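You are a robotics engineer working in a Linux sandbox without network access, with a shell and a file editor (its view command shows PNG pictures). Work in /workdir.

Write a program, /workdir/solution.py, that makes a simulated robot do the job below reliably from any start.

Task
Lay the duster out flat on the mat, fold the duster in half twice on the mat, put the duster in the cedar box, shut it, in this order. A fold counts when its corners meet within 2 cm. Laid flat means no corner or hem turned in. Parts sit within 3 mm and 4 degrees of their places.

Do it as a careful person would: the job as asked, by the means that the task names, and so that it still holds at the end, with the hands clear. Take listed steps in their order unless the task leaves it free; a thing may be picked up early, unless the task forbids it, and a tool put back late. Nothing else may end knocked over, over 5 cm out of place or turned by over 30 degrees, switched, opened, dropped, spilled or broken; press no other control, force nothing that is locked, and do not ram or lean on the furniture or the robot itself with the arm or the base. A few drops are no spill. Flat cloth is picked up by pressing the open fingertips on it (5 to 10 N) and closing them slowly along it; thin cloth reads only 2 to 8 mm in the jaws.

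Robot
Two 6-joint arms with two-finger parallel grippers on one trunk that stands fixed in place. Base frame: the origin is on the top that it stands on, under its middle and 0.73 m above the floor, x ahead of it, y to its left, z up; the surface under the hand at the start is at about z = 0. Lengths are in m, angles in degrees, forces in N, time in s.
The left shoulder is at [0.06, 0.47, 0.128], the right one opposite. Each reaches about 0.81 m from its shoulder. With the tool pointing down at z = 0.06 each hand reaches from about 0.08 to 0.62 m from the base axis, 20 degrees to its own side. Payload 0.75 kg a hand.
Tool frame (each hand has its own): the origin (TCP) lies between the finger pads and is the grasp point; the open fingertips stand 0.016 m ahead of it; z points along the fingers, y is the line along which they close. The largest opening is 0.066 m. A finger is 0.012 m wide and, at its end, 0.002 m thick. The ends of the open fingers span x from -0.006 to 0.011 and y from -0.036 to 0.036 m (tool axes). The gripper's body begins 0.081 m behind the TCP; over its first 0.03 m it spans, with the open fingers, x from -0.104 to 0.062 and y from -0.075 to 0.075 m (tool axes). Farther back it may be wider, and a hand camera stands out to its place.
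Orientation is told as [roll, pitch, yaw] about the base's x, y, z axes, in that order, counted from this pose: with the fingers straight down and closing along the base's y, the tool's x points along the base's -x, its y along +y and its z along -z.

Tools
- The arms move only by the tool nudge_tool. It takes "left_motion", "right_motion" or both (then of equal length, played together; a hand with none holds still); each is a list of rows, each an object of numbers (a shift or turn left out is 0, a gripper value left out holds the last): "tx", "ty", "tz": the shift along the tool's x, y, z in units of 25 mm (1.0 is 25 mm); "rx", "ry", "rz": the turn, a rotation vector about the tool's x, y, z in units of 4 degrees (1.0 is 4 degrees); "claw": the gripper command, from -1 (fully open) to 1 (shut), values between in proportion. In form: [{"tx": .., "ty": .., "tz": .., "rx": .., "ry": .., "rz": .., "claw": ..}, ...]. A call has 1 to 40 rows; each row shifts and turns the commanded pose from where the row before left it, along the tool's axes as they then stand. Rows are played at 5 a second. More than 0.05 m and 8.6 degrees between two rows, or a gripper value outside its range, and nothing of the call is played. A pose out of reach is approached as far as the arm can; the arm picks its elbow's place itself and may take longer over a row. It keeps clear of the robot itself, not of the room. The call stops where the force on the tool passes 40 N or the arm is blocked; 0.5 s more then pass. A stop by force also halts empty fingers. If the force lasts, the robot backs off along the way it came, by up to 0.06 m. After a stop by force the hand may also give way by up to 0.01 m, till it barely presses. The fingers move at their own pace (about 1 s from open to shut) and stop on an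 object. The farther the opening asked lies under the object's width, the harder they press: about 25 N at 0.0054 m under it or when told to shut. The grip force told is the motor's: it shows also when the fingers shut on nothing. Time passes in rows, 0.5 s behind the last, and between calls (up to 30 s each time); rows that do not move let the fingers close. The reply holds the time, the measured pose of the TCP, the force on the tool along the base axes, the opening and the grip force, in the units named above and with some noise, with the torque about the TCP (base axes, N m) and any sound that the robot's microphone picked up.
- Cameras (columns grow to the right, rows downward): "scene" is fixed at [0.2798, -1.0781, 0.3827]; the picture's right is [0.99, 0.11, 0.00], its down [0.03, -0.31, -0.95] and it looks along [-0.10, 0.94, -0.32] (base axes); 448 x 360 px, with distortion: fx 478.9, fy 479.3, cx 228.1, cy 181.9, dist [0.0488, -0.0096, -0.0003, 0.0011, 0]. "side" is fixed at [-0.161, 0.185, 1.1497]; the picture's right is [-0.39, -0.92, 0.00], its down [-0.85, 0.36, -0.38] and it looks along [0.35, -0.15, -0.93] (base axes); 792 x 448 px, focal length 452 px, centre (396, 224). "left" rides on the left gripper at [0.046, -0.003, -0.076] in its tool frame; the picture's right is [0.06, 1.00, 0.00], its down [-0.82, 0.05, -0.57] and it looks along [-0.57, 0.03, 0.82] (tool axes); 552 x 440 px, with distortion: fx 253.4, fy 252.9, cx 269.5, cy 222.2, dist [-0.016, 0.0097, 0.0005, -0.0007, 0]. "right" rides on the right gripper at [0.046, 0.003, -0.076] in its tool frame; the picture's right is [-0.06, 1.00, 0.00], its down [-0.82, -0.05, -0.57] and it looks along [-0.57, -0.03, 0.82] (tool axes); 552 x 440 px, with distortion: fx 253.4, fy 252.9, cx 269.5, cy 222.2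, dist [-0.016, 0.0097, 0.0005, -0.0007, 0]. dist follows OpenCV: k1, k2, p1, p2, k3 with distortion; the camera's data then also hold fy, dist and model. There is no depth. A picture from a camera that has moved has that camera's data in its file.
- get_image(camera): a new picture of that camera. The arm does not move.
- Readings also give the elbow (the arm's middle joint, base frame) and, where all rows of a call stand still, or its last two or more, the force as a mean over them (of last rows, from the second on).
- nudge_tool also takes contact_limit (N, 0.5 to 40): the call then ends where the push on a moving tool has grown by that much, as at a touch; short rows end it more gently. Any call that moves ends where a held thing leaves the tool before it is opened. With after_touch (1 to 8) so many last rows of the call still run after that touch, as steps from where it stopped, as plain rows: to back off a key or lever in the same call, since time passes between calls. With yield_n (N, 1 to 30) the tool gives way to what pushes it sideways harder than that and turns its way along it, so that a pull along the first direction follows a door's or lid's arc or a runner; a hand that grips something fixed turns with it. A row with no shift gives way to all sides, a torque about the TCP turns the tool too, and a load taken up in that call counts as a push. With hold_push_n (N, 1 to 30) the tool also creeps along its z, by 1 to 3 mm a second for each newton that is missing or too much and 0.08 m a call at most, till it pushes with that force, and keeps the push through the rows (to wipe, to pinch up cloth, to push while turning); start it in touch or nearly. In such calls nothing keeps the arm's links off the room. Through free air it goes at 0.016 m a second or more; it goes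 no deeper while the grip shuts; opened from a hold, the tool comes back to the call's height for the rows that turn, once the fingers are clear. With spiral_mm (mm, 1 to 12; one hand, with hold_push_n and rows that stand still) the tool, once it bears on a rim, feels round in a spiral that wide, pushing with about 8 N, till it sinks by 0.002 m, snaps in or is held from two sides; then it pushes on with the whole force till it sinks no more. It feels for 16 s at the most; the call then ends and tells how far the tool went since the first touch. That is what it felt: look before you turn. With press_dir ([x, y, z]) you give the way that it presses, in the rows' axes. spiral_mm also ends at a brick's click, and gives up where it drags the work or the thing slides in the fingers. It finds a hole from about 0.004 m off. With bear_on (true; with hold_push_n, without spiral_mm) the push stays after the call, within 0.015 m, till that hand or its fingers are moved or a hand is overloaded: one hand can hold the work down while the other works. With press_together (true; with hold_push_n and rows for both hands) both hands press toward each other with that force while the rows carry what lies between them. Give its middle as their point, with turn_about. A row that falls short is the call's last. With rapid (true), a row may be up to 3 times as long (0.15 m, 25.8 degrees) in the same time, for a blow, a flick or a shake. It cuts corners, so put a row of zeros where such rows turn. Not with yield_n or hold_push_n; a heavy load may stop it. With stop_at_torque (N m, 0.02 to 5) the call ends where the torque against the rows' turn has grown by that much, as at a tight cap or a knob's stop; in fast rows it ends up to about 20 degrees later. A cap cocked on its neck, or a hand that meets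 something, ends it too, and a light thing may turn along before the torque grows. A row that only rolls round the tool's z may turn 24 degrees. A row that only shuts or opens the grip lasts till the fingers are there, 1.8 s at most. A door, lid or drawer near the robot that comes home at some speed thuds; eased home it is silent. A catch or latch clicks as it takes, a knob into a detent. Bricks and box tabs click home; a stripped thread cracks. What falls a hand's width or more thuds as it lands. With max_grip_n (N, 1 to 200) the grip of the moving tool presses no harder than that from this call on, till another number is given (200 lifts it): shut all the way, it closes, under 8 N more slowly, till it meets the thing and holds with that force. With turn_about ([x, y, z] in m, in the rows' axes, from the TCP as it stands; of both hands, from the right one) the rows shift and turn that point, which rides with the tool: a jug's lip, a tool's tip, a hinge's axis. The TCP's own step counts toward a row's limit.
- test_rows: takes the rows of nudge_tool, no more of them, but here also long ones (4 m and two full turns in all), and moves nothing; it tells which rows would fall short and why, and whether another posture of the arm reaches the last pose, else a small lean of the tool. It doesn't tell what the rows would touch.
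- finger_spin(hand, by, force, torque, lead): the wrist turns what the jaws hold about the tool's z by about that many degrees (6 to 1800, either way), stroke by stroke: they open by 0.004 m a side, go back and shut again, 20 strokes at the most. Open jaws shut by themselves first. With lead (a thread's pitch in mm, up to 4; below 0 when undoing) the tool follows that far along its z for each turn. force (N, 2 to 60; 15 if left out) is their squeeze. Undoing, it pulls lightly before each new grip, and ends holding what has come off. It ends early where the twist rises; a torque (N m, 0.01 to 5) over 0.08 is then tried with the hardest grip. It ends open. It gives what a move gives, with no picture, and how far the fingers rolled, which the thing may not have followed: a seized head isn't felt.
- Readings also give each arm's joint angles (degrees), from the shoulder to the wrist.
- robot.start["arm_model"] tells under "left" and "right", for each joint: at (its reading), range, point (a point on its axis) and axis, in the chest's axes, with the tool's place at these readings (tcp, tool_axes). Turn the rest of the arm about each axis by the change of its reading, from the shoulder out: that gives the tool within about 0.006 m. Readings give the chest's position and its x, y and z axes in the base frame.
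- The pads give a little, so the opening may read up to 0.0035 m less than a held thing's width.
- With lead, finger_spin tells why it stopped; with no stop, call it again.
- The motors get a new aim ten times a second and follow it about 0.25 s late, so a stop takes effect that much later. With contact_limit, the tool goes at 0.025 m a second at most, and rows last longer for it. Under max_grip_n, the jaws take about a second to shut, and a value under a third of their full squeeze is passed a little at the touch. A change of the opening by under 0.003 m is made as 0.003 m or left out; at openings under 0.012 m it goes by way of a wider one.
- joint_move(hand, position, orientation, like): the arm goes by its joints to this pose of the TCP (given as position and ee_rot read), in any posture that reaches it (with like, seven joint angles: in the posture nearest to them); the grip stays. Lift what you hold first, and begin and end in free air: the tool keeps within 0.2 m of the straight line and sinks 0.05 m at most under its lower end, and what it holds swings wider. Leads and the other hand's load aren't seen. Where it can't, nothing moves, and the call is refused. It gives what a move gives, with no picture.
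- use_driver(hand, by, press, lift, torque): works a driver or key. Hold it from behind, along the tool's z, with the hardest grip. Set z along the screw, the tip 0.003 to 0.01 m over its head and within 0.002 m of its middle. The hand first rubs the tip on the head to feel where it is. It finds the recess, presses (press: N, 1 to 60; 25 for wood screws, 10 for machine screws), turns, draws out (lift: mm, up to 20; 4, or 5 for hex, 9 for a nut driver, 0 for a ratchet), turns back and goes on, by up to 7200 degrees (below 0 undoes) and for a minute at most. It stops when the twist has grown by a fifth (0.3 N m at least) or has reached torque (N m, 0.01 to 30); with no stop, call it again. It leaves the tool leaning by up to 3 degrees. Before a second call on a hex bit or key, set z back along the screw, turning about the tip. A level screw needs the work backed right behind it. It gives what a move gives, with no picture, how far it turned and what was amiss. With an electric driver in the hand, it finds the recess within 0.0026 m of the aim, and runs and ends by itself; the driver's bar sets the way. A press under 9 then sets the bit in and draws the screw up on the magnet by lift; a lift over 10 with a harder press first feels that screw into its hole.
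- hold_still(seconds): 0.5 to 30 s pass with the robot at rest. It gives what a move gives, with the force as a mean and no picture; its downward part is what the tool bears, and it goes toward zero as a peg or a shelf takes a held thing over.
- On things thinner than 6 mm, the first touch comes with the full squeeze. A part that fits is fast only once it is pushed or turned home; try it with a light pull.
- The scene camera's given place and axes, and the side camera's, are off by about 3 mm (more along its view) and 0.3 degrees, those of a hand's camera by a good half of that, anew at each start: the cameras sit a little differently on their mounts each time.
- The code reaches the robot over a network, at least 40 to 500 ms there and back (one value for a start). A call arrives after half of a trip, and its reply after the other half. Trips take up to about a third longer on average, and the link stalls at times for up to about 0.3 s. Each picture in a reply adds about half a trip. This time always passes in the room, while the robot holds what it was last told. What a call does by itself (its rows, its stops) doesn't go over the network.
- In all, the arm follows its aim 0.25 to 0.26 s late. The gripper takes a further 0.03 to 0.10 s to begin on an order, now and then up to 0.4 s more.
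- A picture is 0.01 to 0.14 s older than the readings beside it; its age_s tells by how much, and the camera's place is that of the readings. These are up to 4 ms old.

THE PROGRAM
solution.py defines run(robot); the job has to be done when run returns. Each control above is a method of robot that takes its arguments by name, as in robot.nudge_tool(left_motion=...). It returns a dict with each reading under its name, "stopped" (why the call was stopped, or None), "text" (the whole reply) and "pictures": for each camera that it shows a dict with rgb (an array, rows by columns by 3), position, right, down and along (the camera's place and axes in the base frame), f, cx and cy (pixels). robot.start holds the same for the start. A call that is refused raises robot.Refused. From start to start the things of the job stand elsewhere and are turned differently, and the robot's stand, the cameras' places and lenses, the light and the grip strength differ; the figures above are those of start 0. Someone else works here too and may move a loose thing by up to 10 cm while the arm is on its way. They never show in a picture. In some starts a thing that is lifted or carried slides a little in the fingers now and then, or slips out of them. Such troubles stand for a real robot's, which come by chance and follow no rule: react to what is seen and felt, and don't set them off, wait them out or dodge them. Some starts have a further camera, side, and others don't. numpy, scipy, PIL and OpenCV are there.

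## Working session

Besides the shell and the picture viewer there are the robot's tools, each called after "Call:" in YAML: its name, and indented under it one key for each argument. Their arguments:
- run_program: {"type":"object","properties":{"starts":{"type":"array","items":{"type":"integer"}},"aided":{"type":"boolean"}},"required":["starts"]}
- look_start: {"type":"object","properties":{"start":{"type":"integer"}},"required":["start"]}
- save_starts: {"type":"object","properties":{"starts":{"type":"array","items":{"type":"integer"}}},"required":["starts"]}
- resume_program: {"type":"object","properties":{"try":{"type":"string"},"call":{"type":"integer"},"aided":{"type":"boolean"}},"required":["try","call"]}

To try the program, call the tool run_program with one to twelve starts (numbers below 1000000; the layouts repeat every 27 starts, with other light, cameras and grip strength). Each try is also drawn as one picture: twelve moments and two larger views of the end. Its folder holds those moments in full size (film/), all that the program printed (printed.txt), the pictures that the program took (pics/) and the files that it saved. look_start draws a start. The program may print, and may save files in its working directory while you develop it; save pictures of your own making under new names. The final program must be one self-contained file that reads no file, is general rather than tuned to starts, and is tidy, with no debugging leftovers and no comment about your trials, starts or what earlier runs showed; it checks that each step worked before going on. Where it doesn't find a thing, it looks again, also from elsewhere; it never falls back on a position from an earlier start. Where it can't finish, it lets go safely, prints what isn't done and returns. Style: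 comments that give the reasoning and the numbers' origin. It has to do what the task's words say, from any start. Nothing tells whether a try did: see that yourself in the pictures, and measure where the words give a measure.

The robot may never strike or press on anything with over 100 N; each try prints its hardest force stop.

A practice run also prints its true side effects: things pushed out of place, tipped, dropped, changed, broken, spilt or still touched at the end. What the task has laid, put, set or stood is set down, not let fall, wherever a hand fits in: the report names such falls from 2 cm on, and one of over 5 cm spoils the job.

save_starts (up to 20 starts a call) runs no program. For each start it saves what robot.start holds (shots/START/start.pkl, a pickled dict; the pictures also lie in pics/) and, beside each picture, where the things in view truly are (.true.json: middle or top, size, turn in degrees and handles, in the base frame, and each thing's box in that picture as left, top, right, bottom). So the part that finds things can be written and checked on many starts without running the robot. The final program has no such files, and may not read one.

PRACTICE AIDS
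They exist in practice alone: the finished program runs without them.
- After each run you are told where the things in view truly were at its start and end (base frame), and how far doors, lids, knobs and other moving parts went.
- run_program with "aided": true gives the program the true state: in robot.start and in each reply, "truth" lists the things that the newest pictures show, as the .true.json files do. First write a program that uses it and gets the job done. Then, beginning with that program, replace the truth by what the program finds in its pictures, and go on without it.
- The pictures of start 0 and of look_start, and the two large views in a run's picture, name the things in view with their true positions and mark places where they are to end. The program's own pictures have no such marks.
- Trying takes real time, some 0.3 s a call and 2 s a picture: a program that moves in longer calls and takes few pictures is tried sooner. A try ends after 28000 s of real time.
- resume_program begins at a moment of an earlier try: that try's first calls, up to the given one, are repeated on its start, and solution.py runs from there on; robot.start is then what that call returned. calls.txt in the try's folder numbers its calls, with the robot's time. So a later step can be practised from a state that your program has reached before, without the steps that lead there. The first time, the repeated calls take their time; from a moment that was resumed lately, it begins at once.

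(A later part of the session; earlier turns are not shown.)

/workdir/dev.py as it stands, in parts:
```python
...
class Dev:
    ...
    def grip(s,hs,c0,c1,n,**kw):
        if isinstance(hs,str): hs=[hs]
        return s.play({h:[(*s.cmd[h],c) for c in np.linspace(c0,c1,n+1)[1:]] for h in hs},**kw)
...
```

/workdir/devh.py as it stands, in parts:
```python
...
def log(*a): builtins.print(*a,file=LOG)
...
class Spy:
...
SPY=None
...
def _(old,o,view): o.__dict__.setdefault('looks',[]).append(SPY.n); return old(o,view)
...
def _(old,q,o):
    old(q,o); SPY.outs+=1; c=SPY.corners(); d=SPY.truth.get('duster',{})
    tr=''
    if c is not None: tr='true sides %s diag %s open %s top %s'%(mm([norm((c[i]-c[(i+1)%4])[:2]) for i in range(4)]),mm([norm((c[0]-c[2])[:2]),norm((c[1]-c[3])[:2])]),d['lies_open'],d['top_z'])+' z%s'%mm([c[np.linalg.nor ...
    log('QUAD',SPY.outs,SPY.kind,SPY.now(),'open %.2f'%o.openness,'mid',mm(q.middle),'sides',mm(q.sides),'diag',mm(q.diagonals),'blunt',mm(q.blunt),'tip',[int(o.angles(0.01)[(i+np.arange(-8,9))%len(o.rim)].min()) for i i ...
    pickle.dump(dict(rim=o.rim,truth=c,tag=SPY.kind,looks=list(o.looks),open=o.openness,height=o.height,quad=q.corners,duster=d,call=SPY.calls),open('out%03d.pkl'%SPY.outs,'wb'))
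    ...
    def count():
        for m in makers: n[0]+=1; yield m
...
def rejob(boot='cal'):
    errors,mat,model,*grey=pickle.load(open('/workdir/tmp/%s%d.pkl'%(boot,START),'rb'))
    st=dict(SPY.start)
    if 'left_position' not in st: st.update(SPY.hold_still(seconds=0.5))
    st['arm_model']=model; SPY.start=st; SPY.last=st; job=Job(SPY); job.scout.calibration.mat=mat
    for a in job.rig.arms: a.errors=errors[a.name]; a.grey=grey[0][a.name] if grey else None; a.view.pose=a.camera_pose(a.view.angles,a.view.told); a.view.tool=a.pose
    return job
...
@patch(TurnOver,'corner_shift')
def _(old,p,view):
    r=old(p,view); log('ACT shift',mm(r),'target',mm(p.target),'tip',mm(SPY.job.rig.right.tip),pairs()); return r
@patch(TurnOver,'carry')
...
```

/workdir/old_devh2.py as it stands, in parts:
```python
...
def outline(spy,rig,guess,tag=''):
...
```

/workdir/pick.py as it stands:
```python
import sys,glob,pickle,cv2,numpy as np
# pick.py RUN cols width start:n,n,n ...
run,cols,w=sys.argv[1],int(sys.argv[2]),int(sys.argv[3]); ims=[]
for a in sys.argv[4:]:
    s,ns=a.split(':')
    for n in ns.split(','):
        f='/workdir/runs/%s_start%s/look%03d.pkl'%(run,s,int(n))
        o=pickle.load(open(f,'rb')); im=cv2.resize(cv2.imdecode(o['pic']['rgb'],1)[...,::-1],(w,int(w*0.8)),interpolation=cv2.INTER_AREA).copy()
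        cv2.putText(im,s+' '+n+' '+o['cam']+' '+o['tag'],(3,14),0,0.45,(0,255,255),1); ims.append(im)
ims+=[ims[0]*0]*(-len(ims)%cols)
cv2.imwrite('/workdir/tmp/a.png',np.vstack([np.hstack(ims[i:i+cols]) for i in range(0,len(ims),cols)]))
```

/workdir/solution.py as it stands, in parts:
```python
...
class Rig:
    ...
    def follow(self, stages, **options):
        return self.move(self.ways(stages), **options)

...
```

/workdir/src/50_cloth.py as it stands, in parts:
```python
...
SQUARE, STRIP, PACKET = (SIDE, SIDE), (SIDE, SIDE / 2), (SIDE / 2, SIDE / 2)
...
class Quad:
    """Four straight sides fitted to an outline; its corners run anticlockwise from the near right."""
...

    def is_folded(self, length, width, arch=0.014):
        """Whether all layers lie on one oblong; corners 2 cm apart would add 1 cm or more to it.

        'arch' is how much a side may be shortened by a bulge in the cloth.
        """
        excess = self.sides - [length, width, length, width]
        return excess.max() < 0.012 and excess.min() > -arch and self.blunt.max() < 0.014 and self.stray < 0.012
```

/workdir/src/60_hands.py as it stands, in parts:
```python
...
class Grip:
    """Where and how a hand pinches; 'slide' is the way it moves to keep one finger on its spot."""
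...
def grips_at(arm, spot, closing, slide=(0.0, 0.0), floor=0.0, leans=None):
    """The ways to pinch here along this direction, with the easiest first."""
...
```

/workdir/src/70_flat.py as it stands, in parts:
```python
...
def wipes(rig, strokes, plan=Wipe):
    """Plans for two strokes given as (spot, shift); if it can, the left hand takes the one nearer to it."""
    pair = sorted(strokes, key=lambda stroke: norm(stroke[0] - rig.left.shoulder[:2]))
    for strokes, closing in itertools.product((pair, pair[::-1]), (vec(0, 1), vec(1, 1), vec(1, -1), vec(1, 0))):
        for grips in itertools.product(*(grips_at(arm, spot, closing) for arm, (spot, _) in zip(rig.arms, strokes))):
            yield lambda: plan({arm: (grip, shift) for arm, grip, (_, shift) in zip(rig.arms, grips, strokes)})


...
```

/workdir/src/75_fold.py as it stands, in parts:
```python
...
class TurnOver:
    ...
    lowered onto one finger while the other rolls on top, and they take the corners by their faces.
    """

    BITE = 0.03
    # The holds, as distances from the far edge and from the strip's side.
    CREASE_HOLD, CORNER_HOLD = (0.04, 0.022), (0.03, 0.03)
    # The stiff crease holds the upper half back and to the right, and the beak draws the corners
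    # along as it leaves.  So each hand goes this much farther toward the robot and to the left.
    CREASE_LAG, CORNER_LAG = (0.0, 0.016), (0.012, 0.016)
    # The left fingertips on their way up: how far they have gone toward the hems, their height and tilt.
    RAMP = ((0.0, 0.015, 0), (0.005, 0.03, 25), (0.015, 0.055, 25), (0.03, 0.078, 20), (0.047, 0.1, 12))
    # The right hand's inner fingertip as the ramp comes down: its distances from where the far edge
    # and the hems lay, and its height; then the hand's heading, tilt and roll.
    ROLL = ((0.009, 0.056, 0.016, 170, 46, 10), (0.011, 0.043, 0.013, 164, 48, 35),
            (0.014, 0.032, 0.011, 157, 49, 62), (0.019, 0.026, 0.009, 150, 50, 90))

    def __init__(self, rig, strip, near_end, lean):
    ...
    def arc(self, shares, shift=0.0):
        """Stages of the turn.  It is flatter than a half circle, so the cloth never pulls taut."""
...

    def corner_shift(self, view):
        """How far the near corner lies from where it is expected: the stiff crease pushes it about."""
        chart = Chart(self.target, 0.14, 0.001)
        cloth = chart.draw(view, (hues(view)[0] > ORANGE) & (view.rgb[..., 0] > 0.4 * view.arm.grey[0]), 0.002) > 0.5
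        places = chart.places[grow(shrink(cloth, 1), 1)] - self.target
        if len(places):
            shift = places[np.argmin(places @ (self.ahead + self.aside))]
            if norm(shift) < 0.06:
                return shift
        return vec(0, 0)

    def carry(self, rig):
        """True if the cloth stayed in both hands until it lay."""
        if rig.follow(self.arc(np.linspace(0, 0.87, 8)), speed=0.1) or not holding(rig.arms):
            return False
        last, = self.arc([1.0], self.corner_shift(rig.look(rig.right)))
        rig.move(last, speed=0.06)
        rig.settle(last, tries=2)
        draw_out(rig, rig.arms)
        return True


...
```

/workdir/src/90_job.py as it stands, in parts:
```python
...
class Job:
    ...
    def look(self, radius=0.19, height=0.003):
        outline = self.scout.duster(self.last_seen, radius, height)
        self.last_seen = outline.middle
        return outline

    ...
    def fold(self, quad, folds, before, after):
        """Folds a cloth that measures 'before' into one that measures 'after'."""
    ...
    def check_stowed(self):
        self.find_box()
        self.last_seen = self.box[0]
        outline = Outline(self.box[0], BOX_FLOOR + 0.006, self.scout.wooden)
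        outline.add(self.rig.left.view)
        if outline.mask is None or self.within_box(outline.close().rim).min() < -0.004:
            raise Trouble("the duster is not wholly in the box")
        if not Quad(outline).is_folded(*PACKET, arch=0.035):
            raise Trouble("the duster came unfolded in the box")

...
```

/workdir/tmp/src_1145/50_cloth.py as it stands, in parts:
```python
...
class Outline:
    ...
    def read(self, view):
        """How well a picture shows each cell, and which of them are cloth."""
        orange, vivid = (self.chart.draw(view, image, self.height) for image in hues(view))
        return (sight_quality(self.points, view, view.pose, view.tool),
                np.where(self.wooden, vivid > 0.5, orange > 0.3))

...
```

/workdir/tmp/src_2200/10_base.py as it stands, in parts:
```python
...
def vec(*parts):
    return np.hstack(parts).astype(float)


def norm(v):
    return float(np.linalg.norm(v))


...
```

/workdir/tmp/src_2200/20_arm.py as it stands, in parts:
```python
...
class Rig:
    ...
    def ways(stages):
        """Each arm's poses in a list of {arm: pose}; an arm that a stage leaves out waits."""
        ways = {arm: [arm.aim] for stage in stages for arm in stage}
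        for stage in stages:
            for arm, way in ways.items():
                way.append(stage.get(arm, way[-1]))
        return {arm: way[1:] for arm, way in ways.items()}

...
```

```bash
cd /workdir && python3 - <<'EOF'
def sub(f,a,b):
    s=open(f).read(); assert s.count(a)==1,(f,a,s.count(a)); open(f,'w').write(s.replace(a,b))
f='src/70_flat.py'
sub(f,'''    pair = sorted(strokes, key=lambda stroke: norm(stroke[0] - rig.left.shoulder[:2]))
    for strokes, closing in itertools.product((pair, pair[::-1]), (vec(0, 1), vec(1, 1), vec(1, -1), vec(1, 0))):
        for grips in itertools.product(*(grips_at(arm, spot, closing) for arm, (spot, _) in zip(rig.arms, strokes))):
            yield lambda: plan({arm: (grip, shift) for arm, grip, (_, shift) in zip(rig.arms, grips, strokes)})
''','''    def ways(arm, spot, shift, closing):
        farthest = max((spot, spot + shift), key=lambda place: norm(place - arm.shoulder[:2]))
        return [(arm, (Grip(spot, grip.R), shift)) for grip in grips_at(arm, farthest, closing)]

    pair = sorted(strokes, key=lambda stroke: norm(stroke[0] - rig.left.shoulder[:2]))
    for order, closing in itertools.product((pair, pair[::-1]), (vec(0, 1), vec(1, 1), vec(1, -1), vec(1, 0))):
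        for both in itertools.product(*(ways(arm, *stroke, closing) for arm, stroke in zip(rig.arms, order))):
            yield lambda: plan(dict(both))
''')
EOF
cat > exp.py <<'EOF'
def main():
    job=rejob(); job.last_seen=vec(0.21,-0.11); SPY.kind='F1'; q=Quad(job.look(0.17,0.005))
    try: q=job.fold(q,second_folds,STRIP,PACKET)
    except Trouble as t: log('TROUBLE',t)
EOF
python3 build.py 99 devh.py exp.py; python3 tmp/why6.py | grep -E "slide|brush"
```

```text
64 16 [5, 1, 2, 1] slide [('l', [311, -40], 0, 0), ('r', [299, -223], 0, 0)] 00 [[37, 4, 0], [37, -4, 0]]
66 4 [4, 8, 6, 3] slide [('l', [301, -71], 0, 10), ('r', [306, -258], 0, 0)] 00 [[37, 1, 0], [37, -1, 0]]
66 8 [4, 5, 1, 0] slide [('l', [169, 8], 0, 0), ('r', [158, -179], 0, 0)] 00 [[-53, 2, 0], [-53, -1, 0]]
66 10 [5, 9, 4, 1] slide [('l', [299, -52], 0, 0), ('r', [313, -240], 0, 0)] 00 [[37, 1, 0], [37, -1, 0]]
67 4 [3, 6, 2, 10] brush [('l', [84, 0], 0, 0), ('r', [235, -155], 0, 0)] 00 [[-31, 32, 0], [0, 0, 0]]
69 7 [6, 4, 2, 29] brush [('l', [128, -62], 0, 0), ('r', [249, -191], 0, 0)] 00 [[-56, 60, 0], [0, 0, 0]]
69 11 [3, 4, 1, 1] slide [('l', [181, -47], 0, 0), ('r', [195, -222], 0, 0)] 00 [[-93, 7, 0], [-92, -6, 0]]
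71 5 [6, 0, 0, 8] slide [('l', [319, -52], 0, 10), ('r', [316, -239], 0, 0)] 00 [[37, 1, 0], [37, -1, 0]]
62 8 [6, 3, 2, 1] slide [('l', [321, -45], 0, 10), ('r', [319, -232], 0, 0)] 00 [[37, 2, 0], [37, -2, 0]]
```

Call:
resume_program:
  try: "084_start43"
  call: 174
  aided: true

```text
start 43: the program ran to its end; ended at 350 s after 45 calls; force stops 0; side effects: none; picture: runs/096_start43/film.png
truly, at the start (base frame, m): duster middle [0.342, -0.458, 0.015], its own corners [[0.375, -0.571, 0.02], [0.308, -0.536, 0.023], [0.301, -0.324, 0.002], [0.433, -0.457, 0.003]], 33% lying open; mat top [0.158, -0.131, 0.0], turned 90.0 degrees; duster box top [0.288, 0.204, 0.017], turned -180.0 degrees; cedar lid middle [0.07, 0.223, 0.027], turned -177.0 degrees; cedar box middle [0.288, 0.204, 0.035], turned -90.0 degrees; cedar box job board middle [0.183, 0.204, 0.006], turned -90.0 degrees
truly, at the end (base frame, m): duster middle [0.17, -0.092, 0.005], its own corners [[0.116, -0.167, 0.003], [0.116, -0.167, 0.001], [0.106, -0.154, 0.008], [0.11, -0.157, 0.003]], 27% lying open; mat top [0.158, -0.131, 0.0], turned 90.0 degrees; duster box top [0.288, 0.204, 0.017], turned -180.0 degrees; cedar lid middle [0.07, 0.223, 0.027], turned -177.0 degrees; cedar box middle [0.288, 0.204, 0.035], turned -90.0 degrees; cedar box job board middle [0.183, 0.204, 0.006], turned -90.0 degrees
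```

```bash
cd /workdir; python3 tmp/f2.py 094 096; grep -E "^LEG|^ACT|look" runs/096_start43/log.txt | cut -c1-200; python3 - <<'EOF'
import subprocess
EOF
python3 pick.py 095 3 530 60:58 61:59 62:48 63:32 65:35 67:56 68:51 69:51 71:47
```

```text
094 43 G 13 shift [-2, 17] seen-true [0, 2] N moves [-3, -3] hold [19, -21] F-seen [4, -8] | F-N [6, -3] a [1, -2] [1, -1, 2] b [-6, -8] [-6, -6] [0, -3, -8]
096 43 G 18 shift [-1, 21] seen-true [-2, 2] N moves [-4, -6] hold [14, -30] F-seen [-11, 4] | F-N [-8, 12] a [1, -2] [0, 0, 2] b [-6, -8] [-11, -2] [4, -3, -5]
 #1 look 1 left 
 #2 look 2 right 
 #5 look 3 right 
 #8 look 4 right 
 #25 look 5 right ramp
LEG ramp [306, -111, 101] [365, -153, 21] [[89, -164, 3], [89, -162, 1], [361, -158, 1], [358, -170, 7]]
 #29 look 6 right leg
LEG [305, -69, 27] [307, -143, 35] [[89, -164, 3], [89, -162, 1], [343, -184, 34], [333, -184, 39]]
 #31 look 7 right scooped
ACT scoop True [0.0023, 0.0025] tips [[305, -68, 28], [325, -152, 24]] plan [[304, -64], [314, -149]] [[89, -164, 3], [89, -162, 1], [344, -181, 48], [333, -183, 51]] t326 #31
 #33 look 8 right 
ACT shift [-1, 21] target [122, -182] tip [147, -127, 47] [[123, -164, 2], [122, -163, 1], [138, -158, 73], [140, -165, 64]]
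ACT turned True t339 #38
 #45 look 9 right 
```

View /workdir/tmp/a.png

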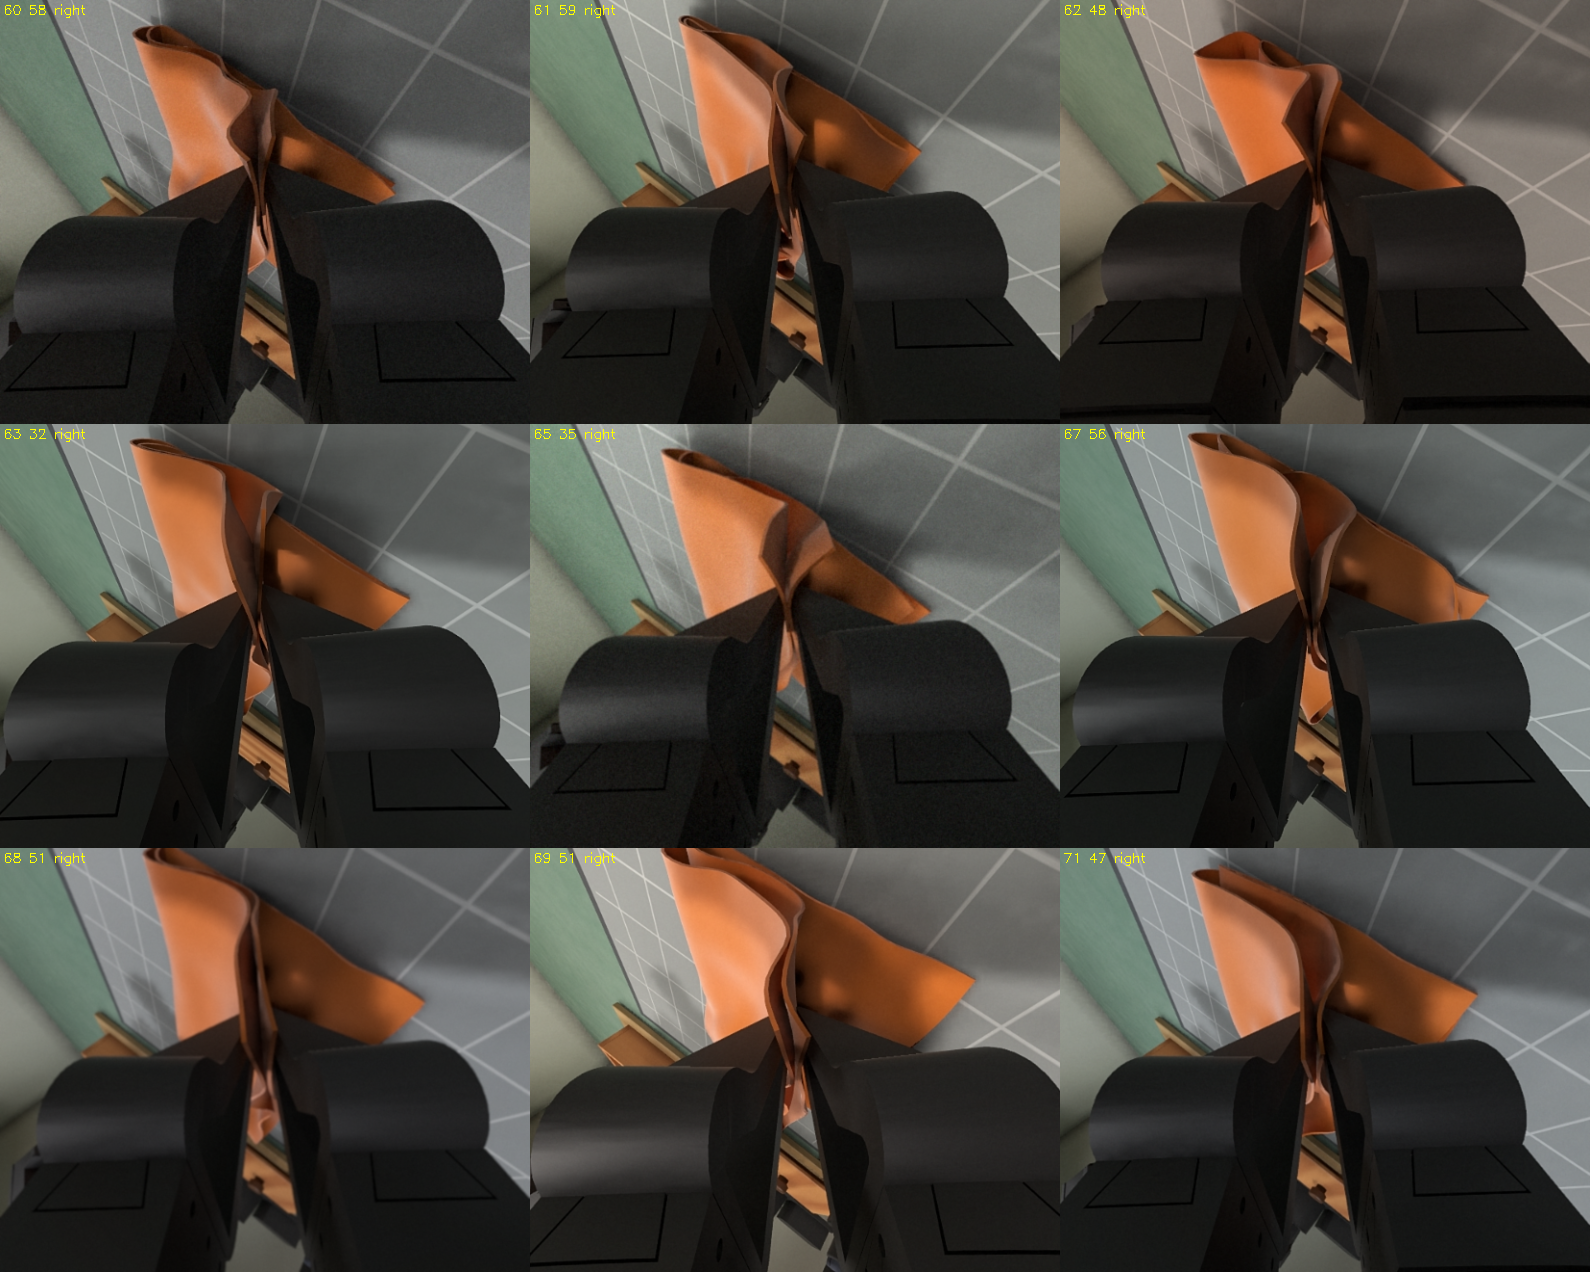

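```bash
cd /workdir && python3 - <<'EOF'
def sub(f,a,b):
    s=open(f).read(); assert s.count(a)==1,(f,a,s.count(a)); open(f,'w').write(s.replace(a,b))
f='src/75_fold.py'
sub(f,"CREASE_LAG, CORNER_LAG = (0.0, 0.016), (0.012, 0.016)","CREASE_LAG, CORNER_LAG = (0.0, 0.012), (0.009, 0.011)")
sub(f,'''    def corner_shift(self, view):
        """How far the near corner lies from where it is expected: the stiff crease pushes it about."""''','''    def corner_shift(self, view, expected):
        """How far the near corner lies from its planned place: the stiff crease pushes it about."""''')
sub(f,"""                return shift
        return vec(0, 0)
""","""                return shift
        return expected
""")
sub(f,"""        last, = self.arc([1.0], self.corner_shift(rig.look(rig.right)))
""","""        # Following the near corner pushes it a little farther, so it is looked at twice.
        shift = self.corner_shift(rig.look(rig.right), vec(0, 0))
        rig.follow(self.arc([0.87], shift), speed=0.06)
        last, = self.arc([1.0], self.corner_shift(rig.look(rig.right), shift))
""")
f='src/50_cloth.py'
sub(f,'''    def is_folded(self, length, width, arch=0.014):
        """Whether all layers lie on one oblong; corners 2 cm apart would add 1 cm or more to it.

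        'arch' is how much a side may be shortened by a bulge in the cloth.
        """
        excess = self.sides - [length, width, length, width]
        return excess.max() < 0.012 and excess.min() > -arch and self.blunt.max() < 0.014 and self.stray < 0.012
''','''    def is_folded(self, length, width, arched=False):
        """Whether all layers lie on one oblong; corners 2 cm apart would add 1 cm or more to it.

        An arch in the cloth shortens its sides and bends their outline.
        """
        excess = self.sides - [length, width, length, width]
        short, blunt, stray = (0.035, 0.018, 0.015) if arched else (0.014, 0.014, 0.012)
        return -short < excess.min() and excess.max() < 0.012 and self.blunt.max() < blunt and self.stray < stray
''')
sub('src/90_job.py',"is_folded(*PACKET, arch=0.035)","is_folded(*PACKET, arched=True)")
sub('devh.py',"""def _(old,p,view):
    r=old(p,view);""","""def _(old,p,view,e):
    r=old(p,view,e);""")
EOF
printf 'MOST_LAYS=16\nMOST_ROUNDS=1\n' > exp.py; python3 build.py 99 devh.py exp.py; python3 -m pyflakes solution.py 2>/dev/null | head; python3 tmp/why6.py | tail -3
```

```text
  [('l', [311, -56], -2, 30)] 00 clear True unreach [] gaps [257, 177, 104, 78, 102, 98, 60, 36, 29, 50, 18, 68, 61, 57, 56, 31, 27, 48, 49, 64, 62, 36, 20, 29, 20, 31, 55, 60]
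  [('l', [305, -63], -2, 30)] 00 clear True unreach [] gaps [256, 173, 99, 70, 96, 93, 57, 34, 26, 50, 20, 66, 59, 55, 55, 29, 25, 49, 48, 63, 61, 37, 22, 30, 22, 32, 56, 61]
  [('l', [289, -46], 2, 30)] 00 clear True unreach [] gaps [259, 181, 111, 89, 107, 103, 64, 37, 27, 47, 18, 60, 53, 49, 50, 25, 19, 45, 42, 57, 56, 34, 19, 28, 20, 30, 55, 60]
```

Call:
run_program:
  starts: [72,73,74,75,76,77,78,79,80,81,82,83]
  aided: true

```text
start 72: the program ran to its end; ended at 539 s after 267 calls; force stops 0; side effects: none; picture: runs/097_start72/film.png
truly, at the start (base frame, m): duster middle [0.299, -0.485, 0.015], its own corners [[0.365, -0.578, 0.002], [0.283, -0.563, 0.02], [0.234, -0.374, 0.001], [0.375, -0.504, 0.009]], 31% lying open; mat top [0.158, -0.131, 0.0], turned 90.0 degrees; duster box top [0.288, 0.204, 0.017], turned -180.0 degrees; cedar lid middle [0.063, 0.204, 0.027], turned -90.0 degrees; cedar box middle [0.288, 0.204, 0.035], turned -90.0 degrees; cedar box job board middle [0.183, 0.204, 0.006], turned -90.0 degrees
truly, at the end (base frame, m): duster middle [0.206, -0.137, 0.003], its own corners [[0.062, -0.163, 0.006], [0.061, -0.161, 0.004], [0.317, -0.235, 0.003], [0.323, -0.234, 0.007]], 51% lying open; mat top [0.158, -0.131, 0.0], turned 90.0 degrees; duster box top [0.288, 0.204, 0.017], turned -180.0 degrees; cedar lid middle [0.063, 0.204, 0.027], turned -90.0 degrees; cedar box middle [0.288, 0.204, 0.035], turned -90.0 degrees; cedar box job board middle [0.183, 0.204, 0.006], turned -90.0 degrees
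Gave up: the fold's corners do not meet.  Not done: fold it again; put it in the box; shut the box.

start 73: the program ran to its end; ended at 1015 s after 506 calls; force stops 0; side effects: none; picture: runs/097_start73/film.png
truly, at the start (base frame, m): duster middle [0.322, -0.495, 0.016], its own corners [[0.39, -0.594, 0.019], [0.312, -0.576, 0.017], [0.273, -0.39, 0.001], [0.407, -0.506, 0.023]], 32% lying open; mat top [0.158, -0.131, 0.0], turned 90.0 degrees; duster box top [0.288, 0.204, 0.017], turned -180.0 degrees; cedar lid middle [0.04, 0.24, 0.027], turned 86.0 degrees; cedar box middle [0.288, 0.204, 0.035], turned -90.0 degrees; cedar box job board middle [0.183, 0.204, 0.006], turned -90.0 degrees
truly, at the end (base frame, m): duster middle [0.252, -0.076, 0.002], its own corners [[0.38, 0.066, 0.002], [0.14, 0.046, 0.02], [0.116, -0.212, 0.001], [0.39, -0.209, 0.001]], 97% lying open; mat top [0.158, -0.131, 0.0], turned 90.0 degrees; duster box top [0.288, 0.204, 0.017], turned -180.0 degrees; cedar lid middle [0.04, 0.24, 0.027], turned 86.0 degrees; cedar box middle [0.288, 0.204, 0.035], turned -90.0 degrees; cedar box job board middle [0.183, 0.204, 0.006], turned -90.0 degrees
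Gave up: the duster will not lie flat.  Not done: lay the duster out flat; fold it once; fold it again; put it in the box; shut the box.

start 74: the program ran to its end; ended at 448 s after 239 calls; force stops 0; side effects: none; picture: runs/097_start74/film.png
truly, at the start (base frame, m): duster middle [0.349, -0.484, 0.016], its own corners [[0.405, -0.562, 0.004], [0.318, -0.561, 0.019], [0.277, -0.356, 0.005], [0.425, -0.522, 0.008]], 32% lying open; mat top [0.158, -0.131, 0.0], turned 90.0 degrees; duster box top [0.288, 0.204, 0.017], turned -180.0 degrees; cedar lid middle [0.052, 0.259, 0.027], turned -83.0 degrees; cedar box middle [0.288, 0.204, 0.035], turned -90.0 degrees; cedar box job board middle [0.183, 0.204, 0.006], turned -90.0 degrees
truly, at the end (base frame, m): duster middle [0.277, 0.195, 0.021], its own corners [[0.211, 0.121, 0.019], [0.212, 0.12, 0.018], [0.217, 0.139, 0.024], [0.213, 0.141, 0.021]], 28% lying open; mat top [0.158, -0.131, 0.0], turned 90.0 degrees; duster box top [0.288, 0.204, 0.017], turned -180.0 degrees; cedar lid middle [0.289, 0.204, 0.069], turned -90.0 degrees; cedar box middle [0.288, 0.204, 0.035], turned -90.0 degrees; cedar box job board middle [0.183, 0.204, 0.006], turned -90.0 degrees
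Done: the duster is folded twice and lies in the shut box.

start 75: the program ran to its end; ended at 797 s after 467 calls; force stops 0; side effects: none; picture: runs/097_start75/film.png
truly, at the start (base frame, m): duster middle [0.311, -0.474, 0.015], its own corners [[0.384, -0.542, 0.001], [0.298, -0.567, 0.012], [0.238, -0.379, 0.001], [0.396, -0.423, 0.001]], 38% lying open; mat top [0.158, -0.131, 0.0], turned 90.0 degrees; duster box top [0.288, 0.204, 0.017], turned -180.0 degrees; cedar lid middle [0.058, 0.239, 0.027], turned -92.0 degrees; cedar box middle [0.288, 0.204, 0.035], turned -90.0 degrees; cedar box job board middle [0.183, 0.204, 0.006], turned -90.0 degrees
truly, at the end (base frame, m): duster middle [0.213, -0.158, 0.002], its own corners [[0.342, -0.3, 0.005], [0.078, -0.276, 0.015], [0.084, -0.011, 0.001], [0.351, -0.038, 0.016]], 100% lying open; mat top [0.158, -0.131, 0.0], turned 90.0 degrees; duster box top [0.288, 0.204, 0.017], turned -180.0 degrees; cedar lid middle [0.058, 0.239, 0.027], turned -92.0 degrees; cedar box middle [0.288, 0.204, 0.035], turned -90.0 degrees; cedar box job board middle [0.183, 0.204, 0.006], turned -90.0 degrees
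Gave up: the duster will not lie flat.  Not done: lay the duster out flat; fold it once; fold it again; put it in the box; shut the box.

start 76: the program ran to its end; ended at 507 s after 274 calls; force stops 0; side effects: none; picture: runs/097_start76/film.png
truly, at the start (base frame, m): duster middle [0.309, -0.457, 0.018], its own corners [[0.336, -0.563, 0.001], [0.257, -0.524, 0.014], [0.269, -0.316, 0.002], [0.378, -0.503, 0.034]], 32% lying open; mat top [0.158, -0.131, 0.0], turned 90.0 degrees; duster box top [0.288, 0.204, 0.017], turned -180.0 degrees; cedar lid middle [0.063, 0.204, 0.027], turned -90.0 degrees; cedar box middle [0.288, 0.204, 0.035], turned -90.0 degrees; cedar box job board middle [0.183, 0.204, 0.006], turned -90.0 degrees
truly, at the end (base frame, m): duster middle [0.211, -0.118, 0.003], its own corners [[0.07, -0.172, 0.005], [0.337, -0.191, 0.006], [0.351, -0.168, 0.005], [0.082, -0.182, 0.01]], 51% lying open; mat top [0.158, -0.131, 0.0], turned 90.0 degrees; duster box top [0.288, 0.204, 0.017], turned -180.0 degrees; cedar lid middle [0.063, 0.204, 0.027], turned -90.0 degrees; cedar box middle [0.288, 0.204, 0.035], turned -90.0 degrees; cedar box job board middle [0.183, 0.204, 0.006], turned -90.0 degrees
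Gave up: the fold's corners do not meet.  Not done: fold it once; fold it again; put it in the box; shut the box.

start 77: the program ran to its end; ended at 495 s after 316 calls; force stops 0; side effects: none; picture: runs/097_start77/film.png
truly, at the start (base frame, m): duster middle [0.336, -0.464, 0.016], its own corners [[0.354, -0.586, 0.021], [0.281, -0.553, 0.001], [0.337, -0.335, 0.001], [0.428, -0.484, 0.001]], 35% lying open; mat top [0.158, -0.131, 0.0], turned 90.0 degrees; duster box top [0.288, 0.204, 0.017], turned -180.0 degrees; cedar lid middle [0.063, 0.204, 0.027], turned -90.0 degrees; cedar box middle [0.288, 0.204, 0.035], turned -90.0 degrees; cedar box job board middle [0.183, 0.204, 0.006], turned -90.0 degrees
truly, at the end (base frame, m): duster middle [0.277, 0.206, 0.021], its own corners [[0.208, 0.144, 0.019], [0.207, 0.149, 0.018], [0.215, 0.146, 0.03], [0.21, 0.148, 0.03]], 26% lying open; mat top [0.158, -0.131, 0.0], turned 90.0 degrees; duster box top [0.288, 0.204, 0.017], turned -180.0 degrees; cedar lid middle [0.289, 0.204, 0.069], turned -90.0 degrees; cedar box middle [0.288, 0.204, 0.035], turned -90.0 degrees; cedar box job board middle [0.183, 0.204, 0.006], turned -90.0 degrees
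Done: the duster is folded twice and lies in the shut box.

start 78: the program ran to its end; ended at 302 s after 182 calls; force stops 0; side effects: none; picture: runs/097_start78/film.png
truly, at the start (base frame, m): duster middle [0.316, -0.509, 0.017], its own corners [[0.38, -0.597, 0.005], [0.292, -0.585, 0.023], [0.266, -0.393, 0.001], [0.388, -0.537, 0.008]], 32% lying open; mat top [0.158, -0.131, 0.0], turned 90.0 degrees; duster box top [0.288, 0.204, 0.017], turned -180.0 degrees; cedar lid middle [0.063, 0.204, 0.027], turned -90.0 degrees; cedar box middle [0.288, 0.204, 0.035], turned -90.0 degrees; cedar box job board middle [0.183, 0.204, 0.006], turned -90.0 degrees
truly, at the end (base frame, m): duster middle [0.235, -0.104, 0.006], its own corners [[0.092, -0.145, 0.003], [0.099, -0.146, 0.001], [0.363, -0.166, 0.002], [0.341, -0.183, 0.001]], 48% lying open; mat top [0.158, -0.131, 0.0], turned 90.0 degrees; duster box top [0.288, 0.204, 0.017], turned -180.0 degrees; cedar lid middle [0.063, 0.204, 0.027], turned -90.0 degrees; cedar box middle [0.288, 0.204, 0.035], turned -90.0 degrees; cedar box job board middle [0.183, 0.204, 0.006], turned -90.0 degrees
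Gave up: the fold's corners do not meet.  Not done: fold it again; put it in the box; shut the box.

start 79: the program ran to its end; ended at 324 s after 179 calls; force stops 0; side effects: none; picture: runs/097_start79/film.png
truly, at the start (base frame, m): duster middle [0.298, -0.437, 0.016], its own corners [[0.384, -0.487, 0.001], [0.305, -0.522, 0.006], [0.206, -0.349, 0.001], [0.382, -0.432, 0.008]], 34% lying open; mat top [0.158, -0.131, 0.0], turned 90.0 degrees; duster box top [0.288, 0.204, 0.017], turned -180.0 degrees; cedar lid middle [0.058, 0.241, 0.027], turned -81.0 degrees; cedar box middle [0.288, 0.204, 0.035], turned -90.0 degrees; cedar box job board middle [0.183, 0.204, 0.006], turned -90.0 degrees
truly, at the end (base frame, m): duster middle [0.155, -0.105, 0.007], its own corners [[0.096, -0.175, 0.004], [0.1, -0.174, 0.002], [0.086, -0.162, 0.004], [0.09, -0.164, 0.004]], 26% lying open; mat top [0.158, -0.131, 0.0], turned 90.0 degrees; duster box top [0.288, 0.204, 0.017], turned -180.0 degrees; cedar lid middle [0.058, 0.241, 0.027], turned -81.0 degrees; cedar box middle [0.288, 0.204, 0.035], turned -90.0 degrees; cedar box job board middle [0.183, 0.204, 0.006], turned -90.0 degrees
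Gave up: the fold's corners do not meet.  Not done: fold it again; put it in the box; shut the box.

start 80: the program ran to its end; ended at 432 s after 264 calls; force stops 3, the hardest at 43 N; side effects: none; picture: runs/097_start80/film.png
truly, at the start (base frame, m): duster middle [0.314, -0.468, 0.015], its own corners [[0.335, -0.584, 0.003], [0.255, -0.55, 0.001], [0.303, -0.322, 0.002], [0.37, -0.518, 0.003]], 36% lying open; mat top [0.158, -0.131, 0.0], turned 90.0 degrees; duster box top [0.288, 0.204, 0.017], turned -180.0 degrees; cedar lid middle [0.063, 0.204, 0.027], turned -90.0 degrees; cedar box middle [0.288, 0.204, 0.035], turned -90.0 degrees; cedar box job board middle [0.183, 0.204, 0.006], turned -90.0 degrees
truly, at the end (base frame, m): duster middle [0.293, 0.223, 0.029], its own corners [[0.218, 0.163, 0.018], [0.241, 0.205, 0.018], [0.231, 0.175, 0.024], [0.223, 0.179, 0.02]], 25% lying open; mat top [0.158, -0.131, 0.0], turned 90.0 degrees; duster box top [0.288, 0.204, 0.017], turned -180.0 degrees; cedar lid middle [0.063, 0.204, 0.027], turned -90.0 degrees; cedar box middle [0.288, 0.204, 0.035], turned -90.0 degrees; cedar box job board middle [0.183, 0.204, 0.006], turned -90.0 degrees
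Gave up: the duster came unfolded in the box.  Not done: put it in the box; shut the box.

start 81: the program ran to its end; ended at 441 s after 238 calls; force stops 0; side effects: none; picture: runs/097_start81/film.png
truly, at the start (base frame, m): duster middle [0.335, -0.489, 0.015], its own corners [[0.339, -0.611, 0.025], [0.289, -0.561, 0.018], [0.284, -0.347, 0.003], [0.419, -0.525, 0.023]], 36% lying open; mat top [0.158, -0.131, 0.0], turned 90.0 degrees; duster box top [0.288, 0.204, 0.017], turned -180.0 degrees; cedar lid middle [0.04, 0.225, 0.027], turned -79.0 degrees; cedar box middle [0.288, 0.204, 0.035], turned -90.0 degrees; cedar box job board middle [0.183, 0.204, 0.006], turned -90.0 degrees
truly, at the end (base frame, m): duster middle [0.285, 0.21, 0.024], its own corners [[0.232, 0.14, 0.02], [0.235, 0.14, 0.018], [0.226, 0.147, 0.023], [0.224, 0.149, 0.022]], 23% lying open; mat top [0.158, -0.131, 0.0], turned 90.0 degrees; duster box top [0.288, 0.204, 0.017], turned -180.0 degrees; cedar lid middle [0.287, 0.204, 0.069], turned -90.0 degrees; cedar box middle [0.288, 0.204, 0.035], turned -90.0 degrees; cedar box job board middle [0.183, 0.204, 0.006], turned -90.0 degrees
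Done: the duster is folded twice and lies in the shut box.

start 82: the program ran to its end; ended at 404 s after 245 calls; force stops 0; side effects: none; picture: runs/097_start82/film.png
truly, at the start (base frame, m): duster middle [0.311, -0.491, 0.015], its own corners [[0.369, -0.597, 0.02], [0.292, -0.579, 0.011], [0.278, -0.372, 0.007], [0.391, -0.494, 0.021]], 30% lying open; mat top [0.158, -0.131, 0.0], turned 90.0 degrees; duster box top [0.288, 0.204, 0.017], turned -180.0 degrees; cedar lid middle [0.063, 0.204, 0.027], turned -90.0 degrees; cedar box middle [0.288, 0.204, 0.035], turned -90.0 degrees; cedar box job board middle [0.183, 0.204, 0.006], turned -90.0 degrees
truly, at the end (base frame, m): duster middle [0.282, 0.162, 0.035], its own corners [[0.3, 0.067, 0.022], [0.299, 0.08, 0.008], [0.228, 0.145, 0.042], [0.232, 0.139, 0.043]], 29% lying open; mat top [0.158, -0.131, 0.0], turned 90.0 degrees; duster box top [0.288, 0.204, 0.017], turned -180.0 degrees; cedar lid middle [0.063, 0.204, 0.027], turned -90.0 degrees; cedar box middle [0.288, 0.204, 0.035], turned -90.0 degrees; cedar box job board middle [0.183, 0.204, 0.006], turned -90.0 degrees
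Gave up: the box is not in sight.  Not done: put it in the box; shut the box.

start 83: the program ran to its end; ended at 492 s after 307 calls; force stops 0; side effects: none; picture: runs/097_start83/film.png
truly, at the start (base frame, m): duster middle [0.329, -0.473, 0.015], its own corners [[0.402, -0.538, 0.001], [0.339, -0.585, 0.001], [0.267, -0.367, 0.001], [0.412, -0.475, 0.01]], 36% lying open; mat top [0.158, -0.131, 0.0], turned 90.0 degrees; duster box top [0.288, 0.204, 0.017], turned -180.0 degrees; cedar lid middle [0.063, 0.204, 0.027], turned -90.0 degrees; cedar box middle [0.288, 0.204, 0.035], turned -90.0 degrees; cedar box job board middle [0.183, 0.204, 0.006], turned -90.0 degrees
truly, at the end (base frame, m): duster middle [0.284, 0.211, 0.022], its own corners [[0.236, 0.138, 0.019], [0.211, 0.147, 0.021], [0.223, 0.145, 0.027], [0.24, 0.137, 0.019]], 26% lying open; mat top [0.158, -0.131, 0.0], turned 90.0 degrees; duster box top [0.288, 0.204, 0.017], turned -180.0 degrees; cedar lid middle [0.288, 0.204, 0.069], turned -90.0 degrees; cedar box middle [0.288, 0.204, 0.035], turned -90.0 degrees; cedar box job board middle [0.183, 0.204, 0.006], turned -90.0 degrees
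Done: the duster is folded twice and lies in the shut box.
```

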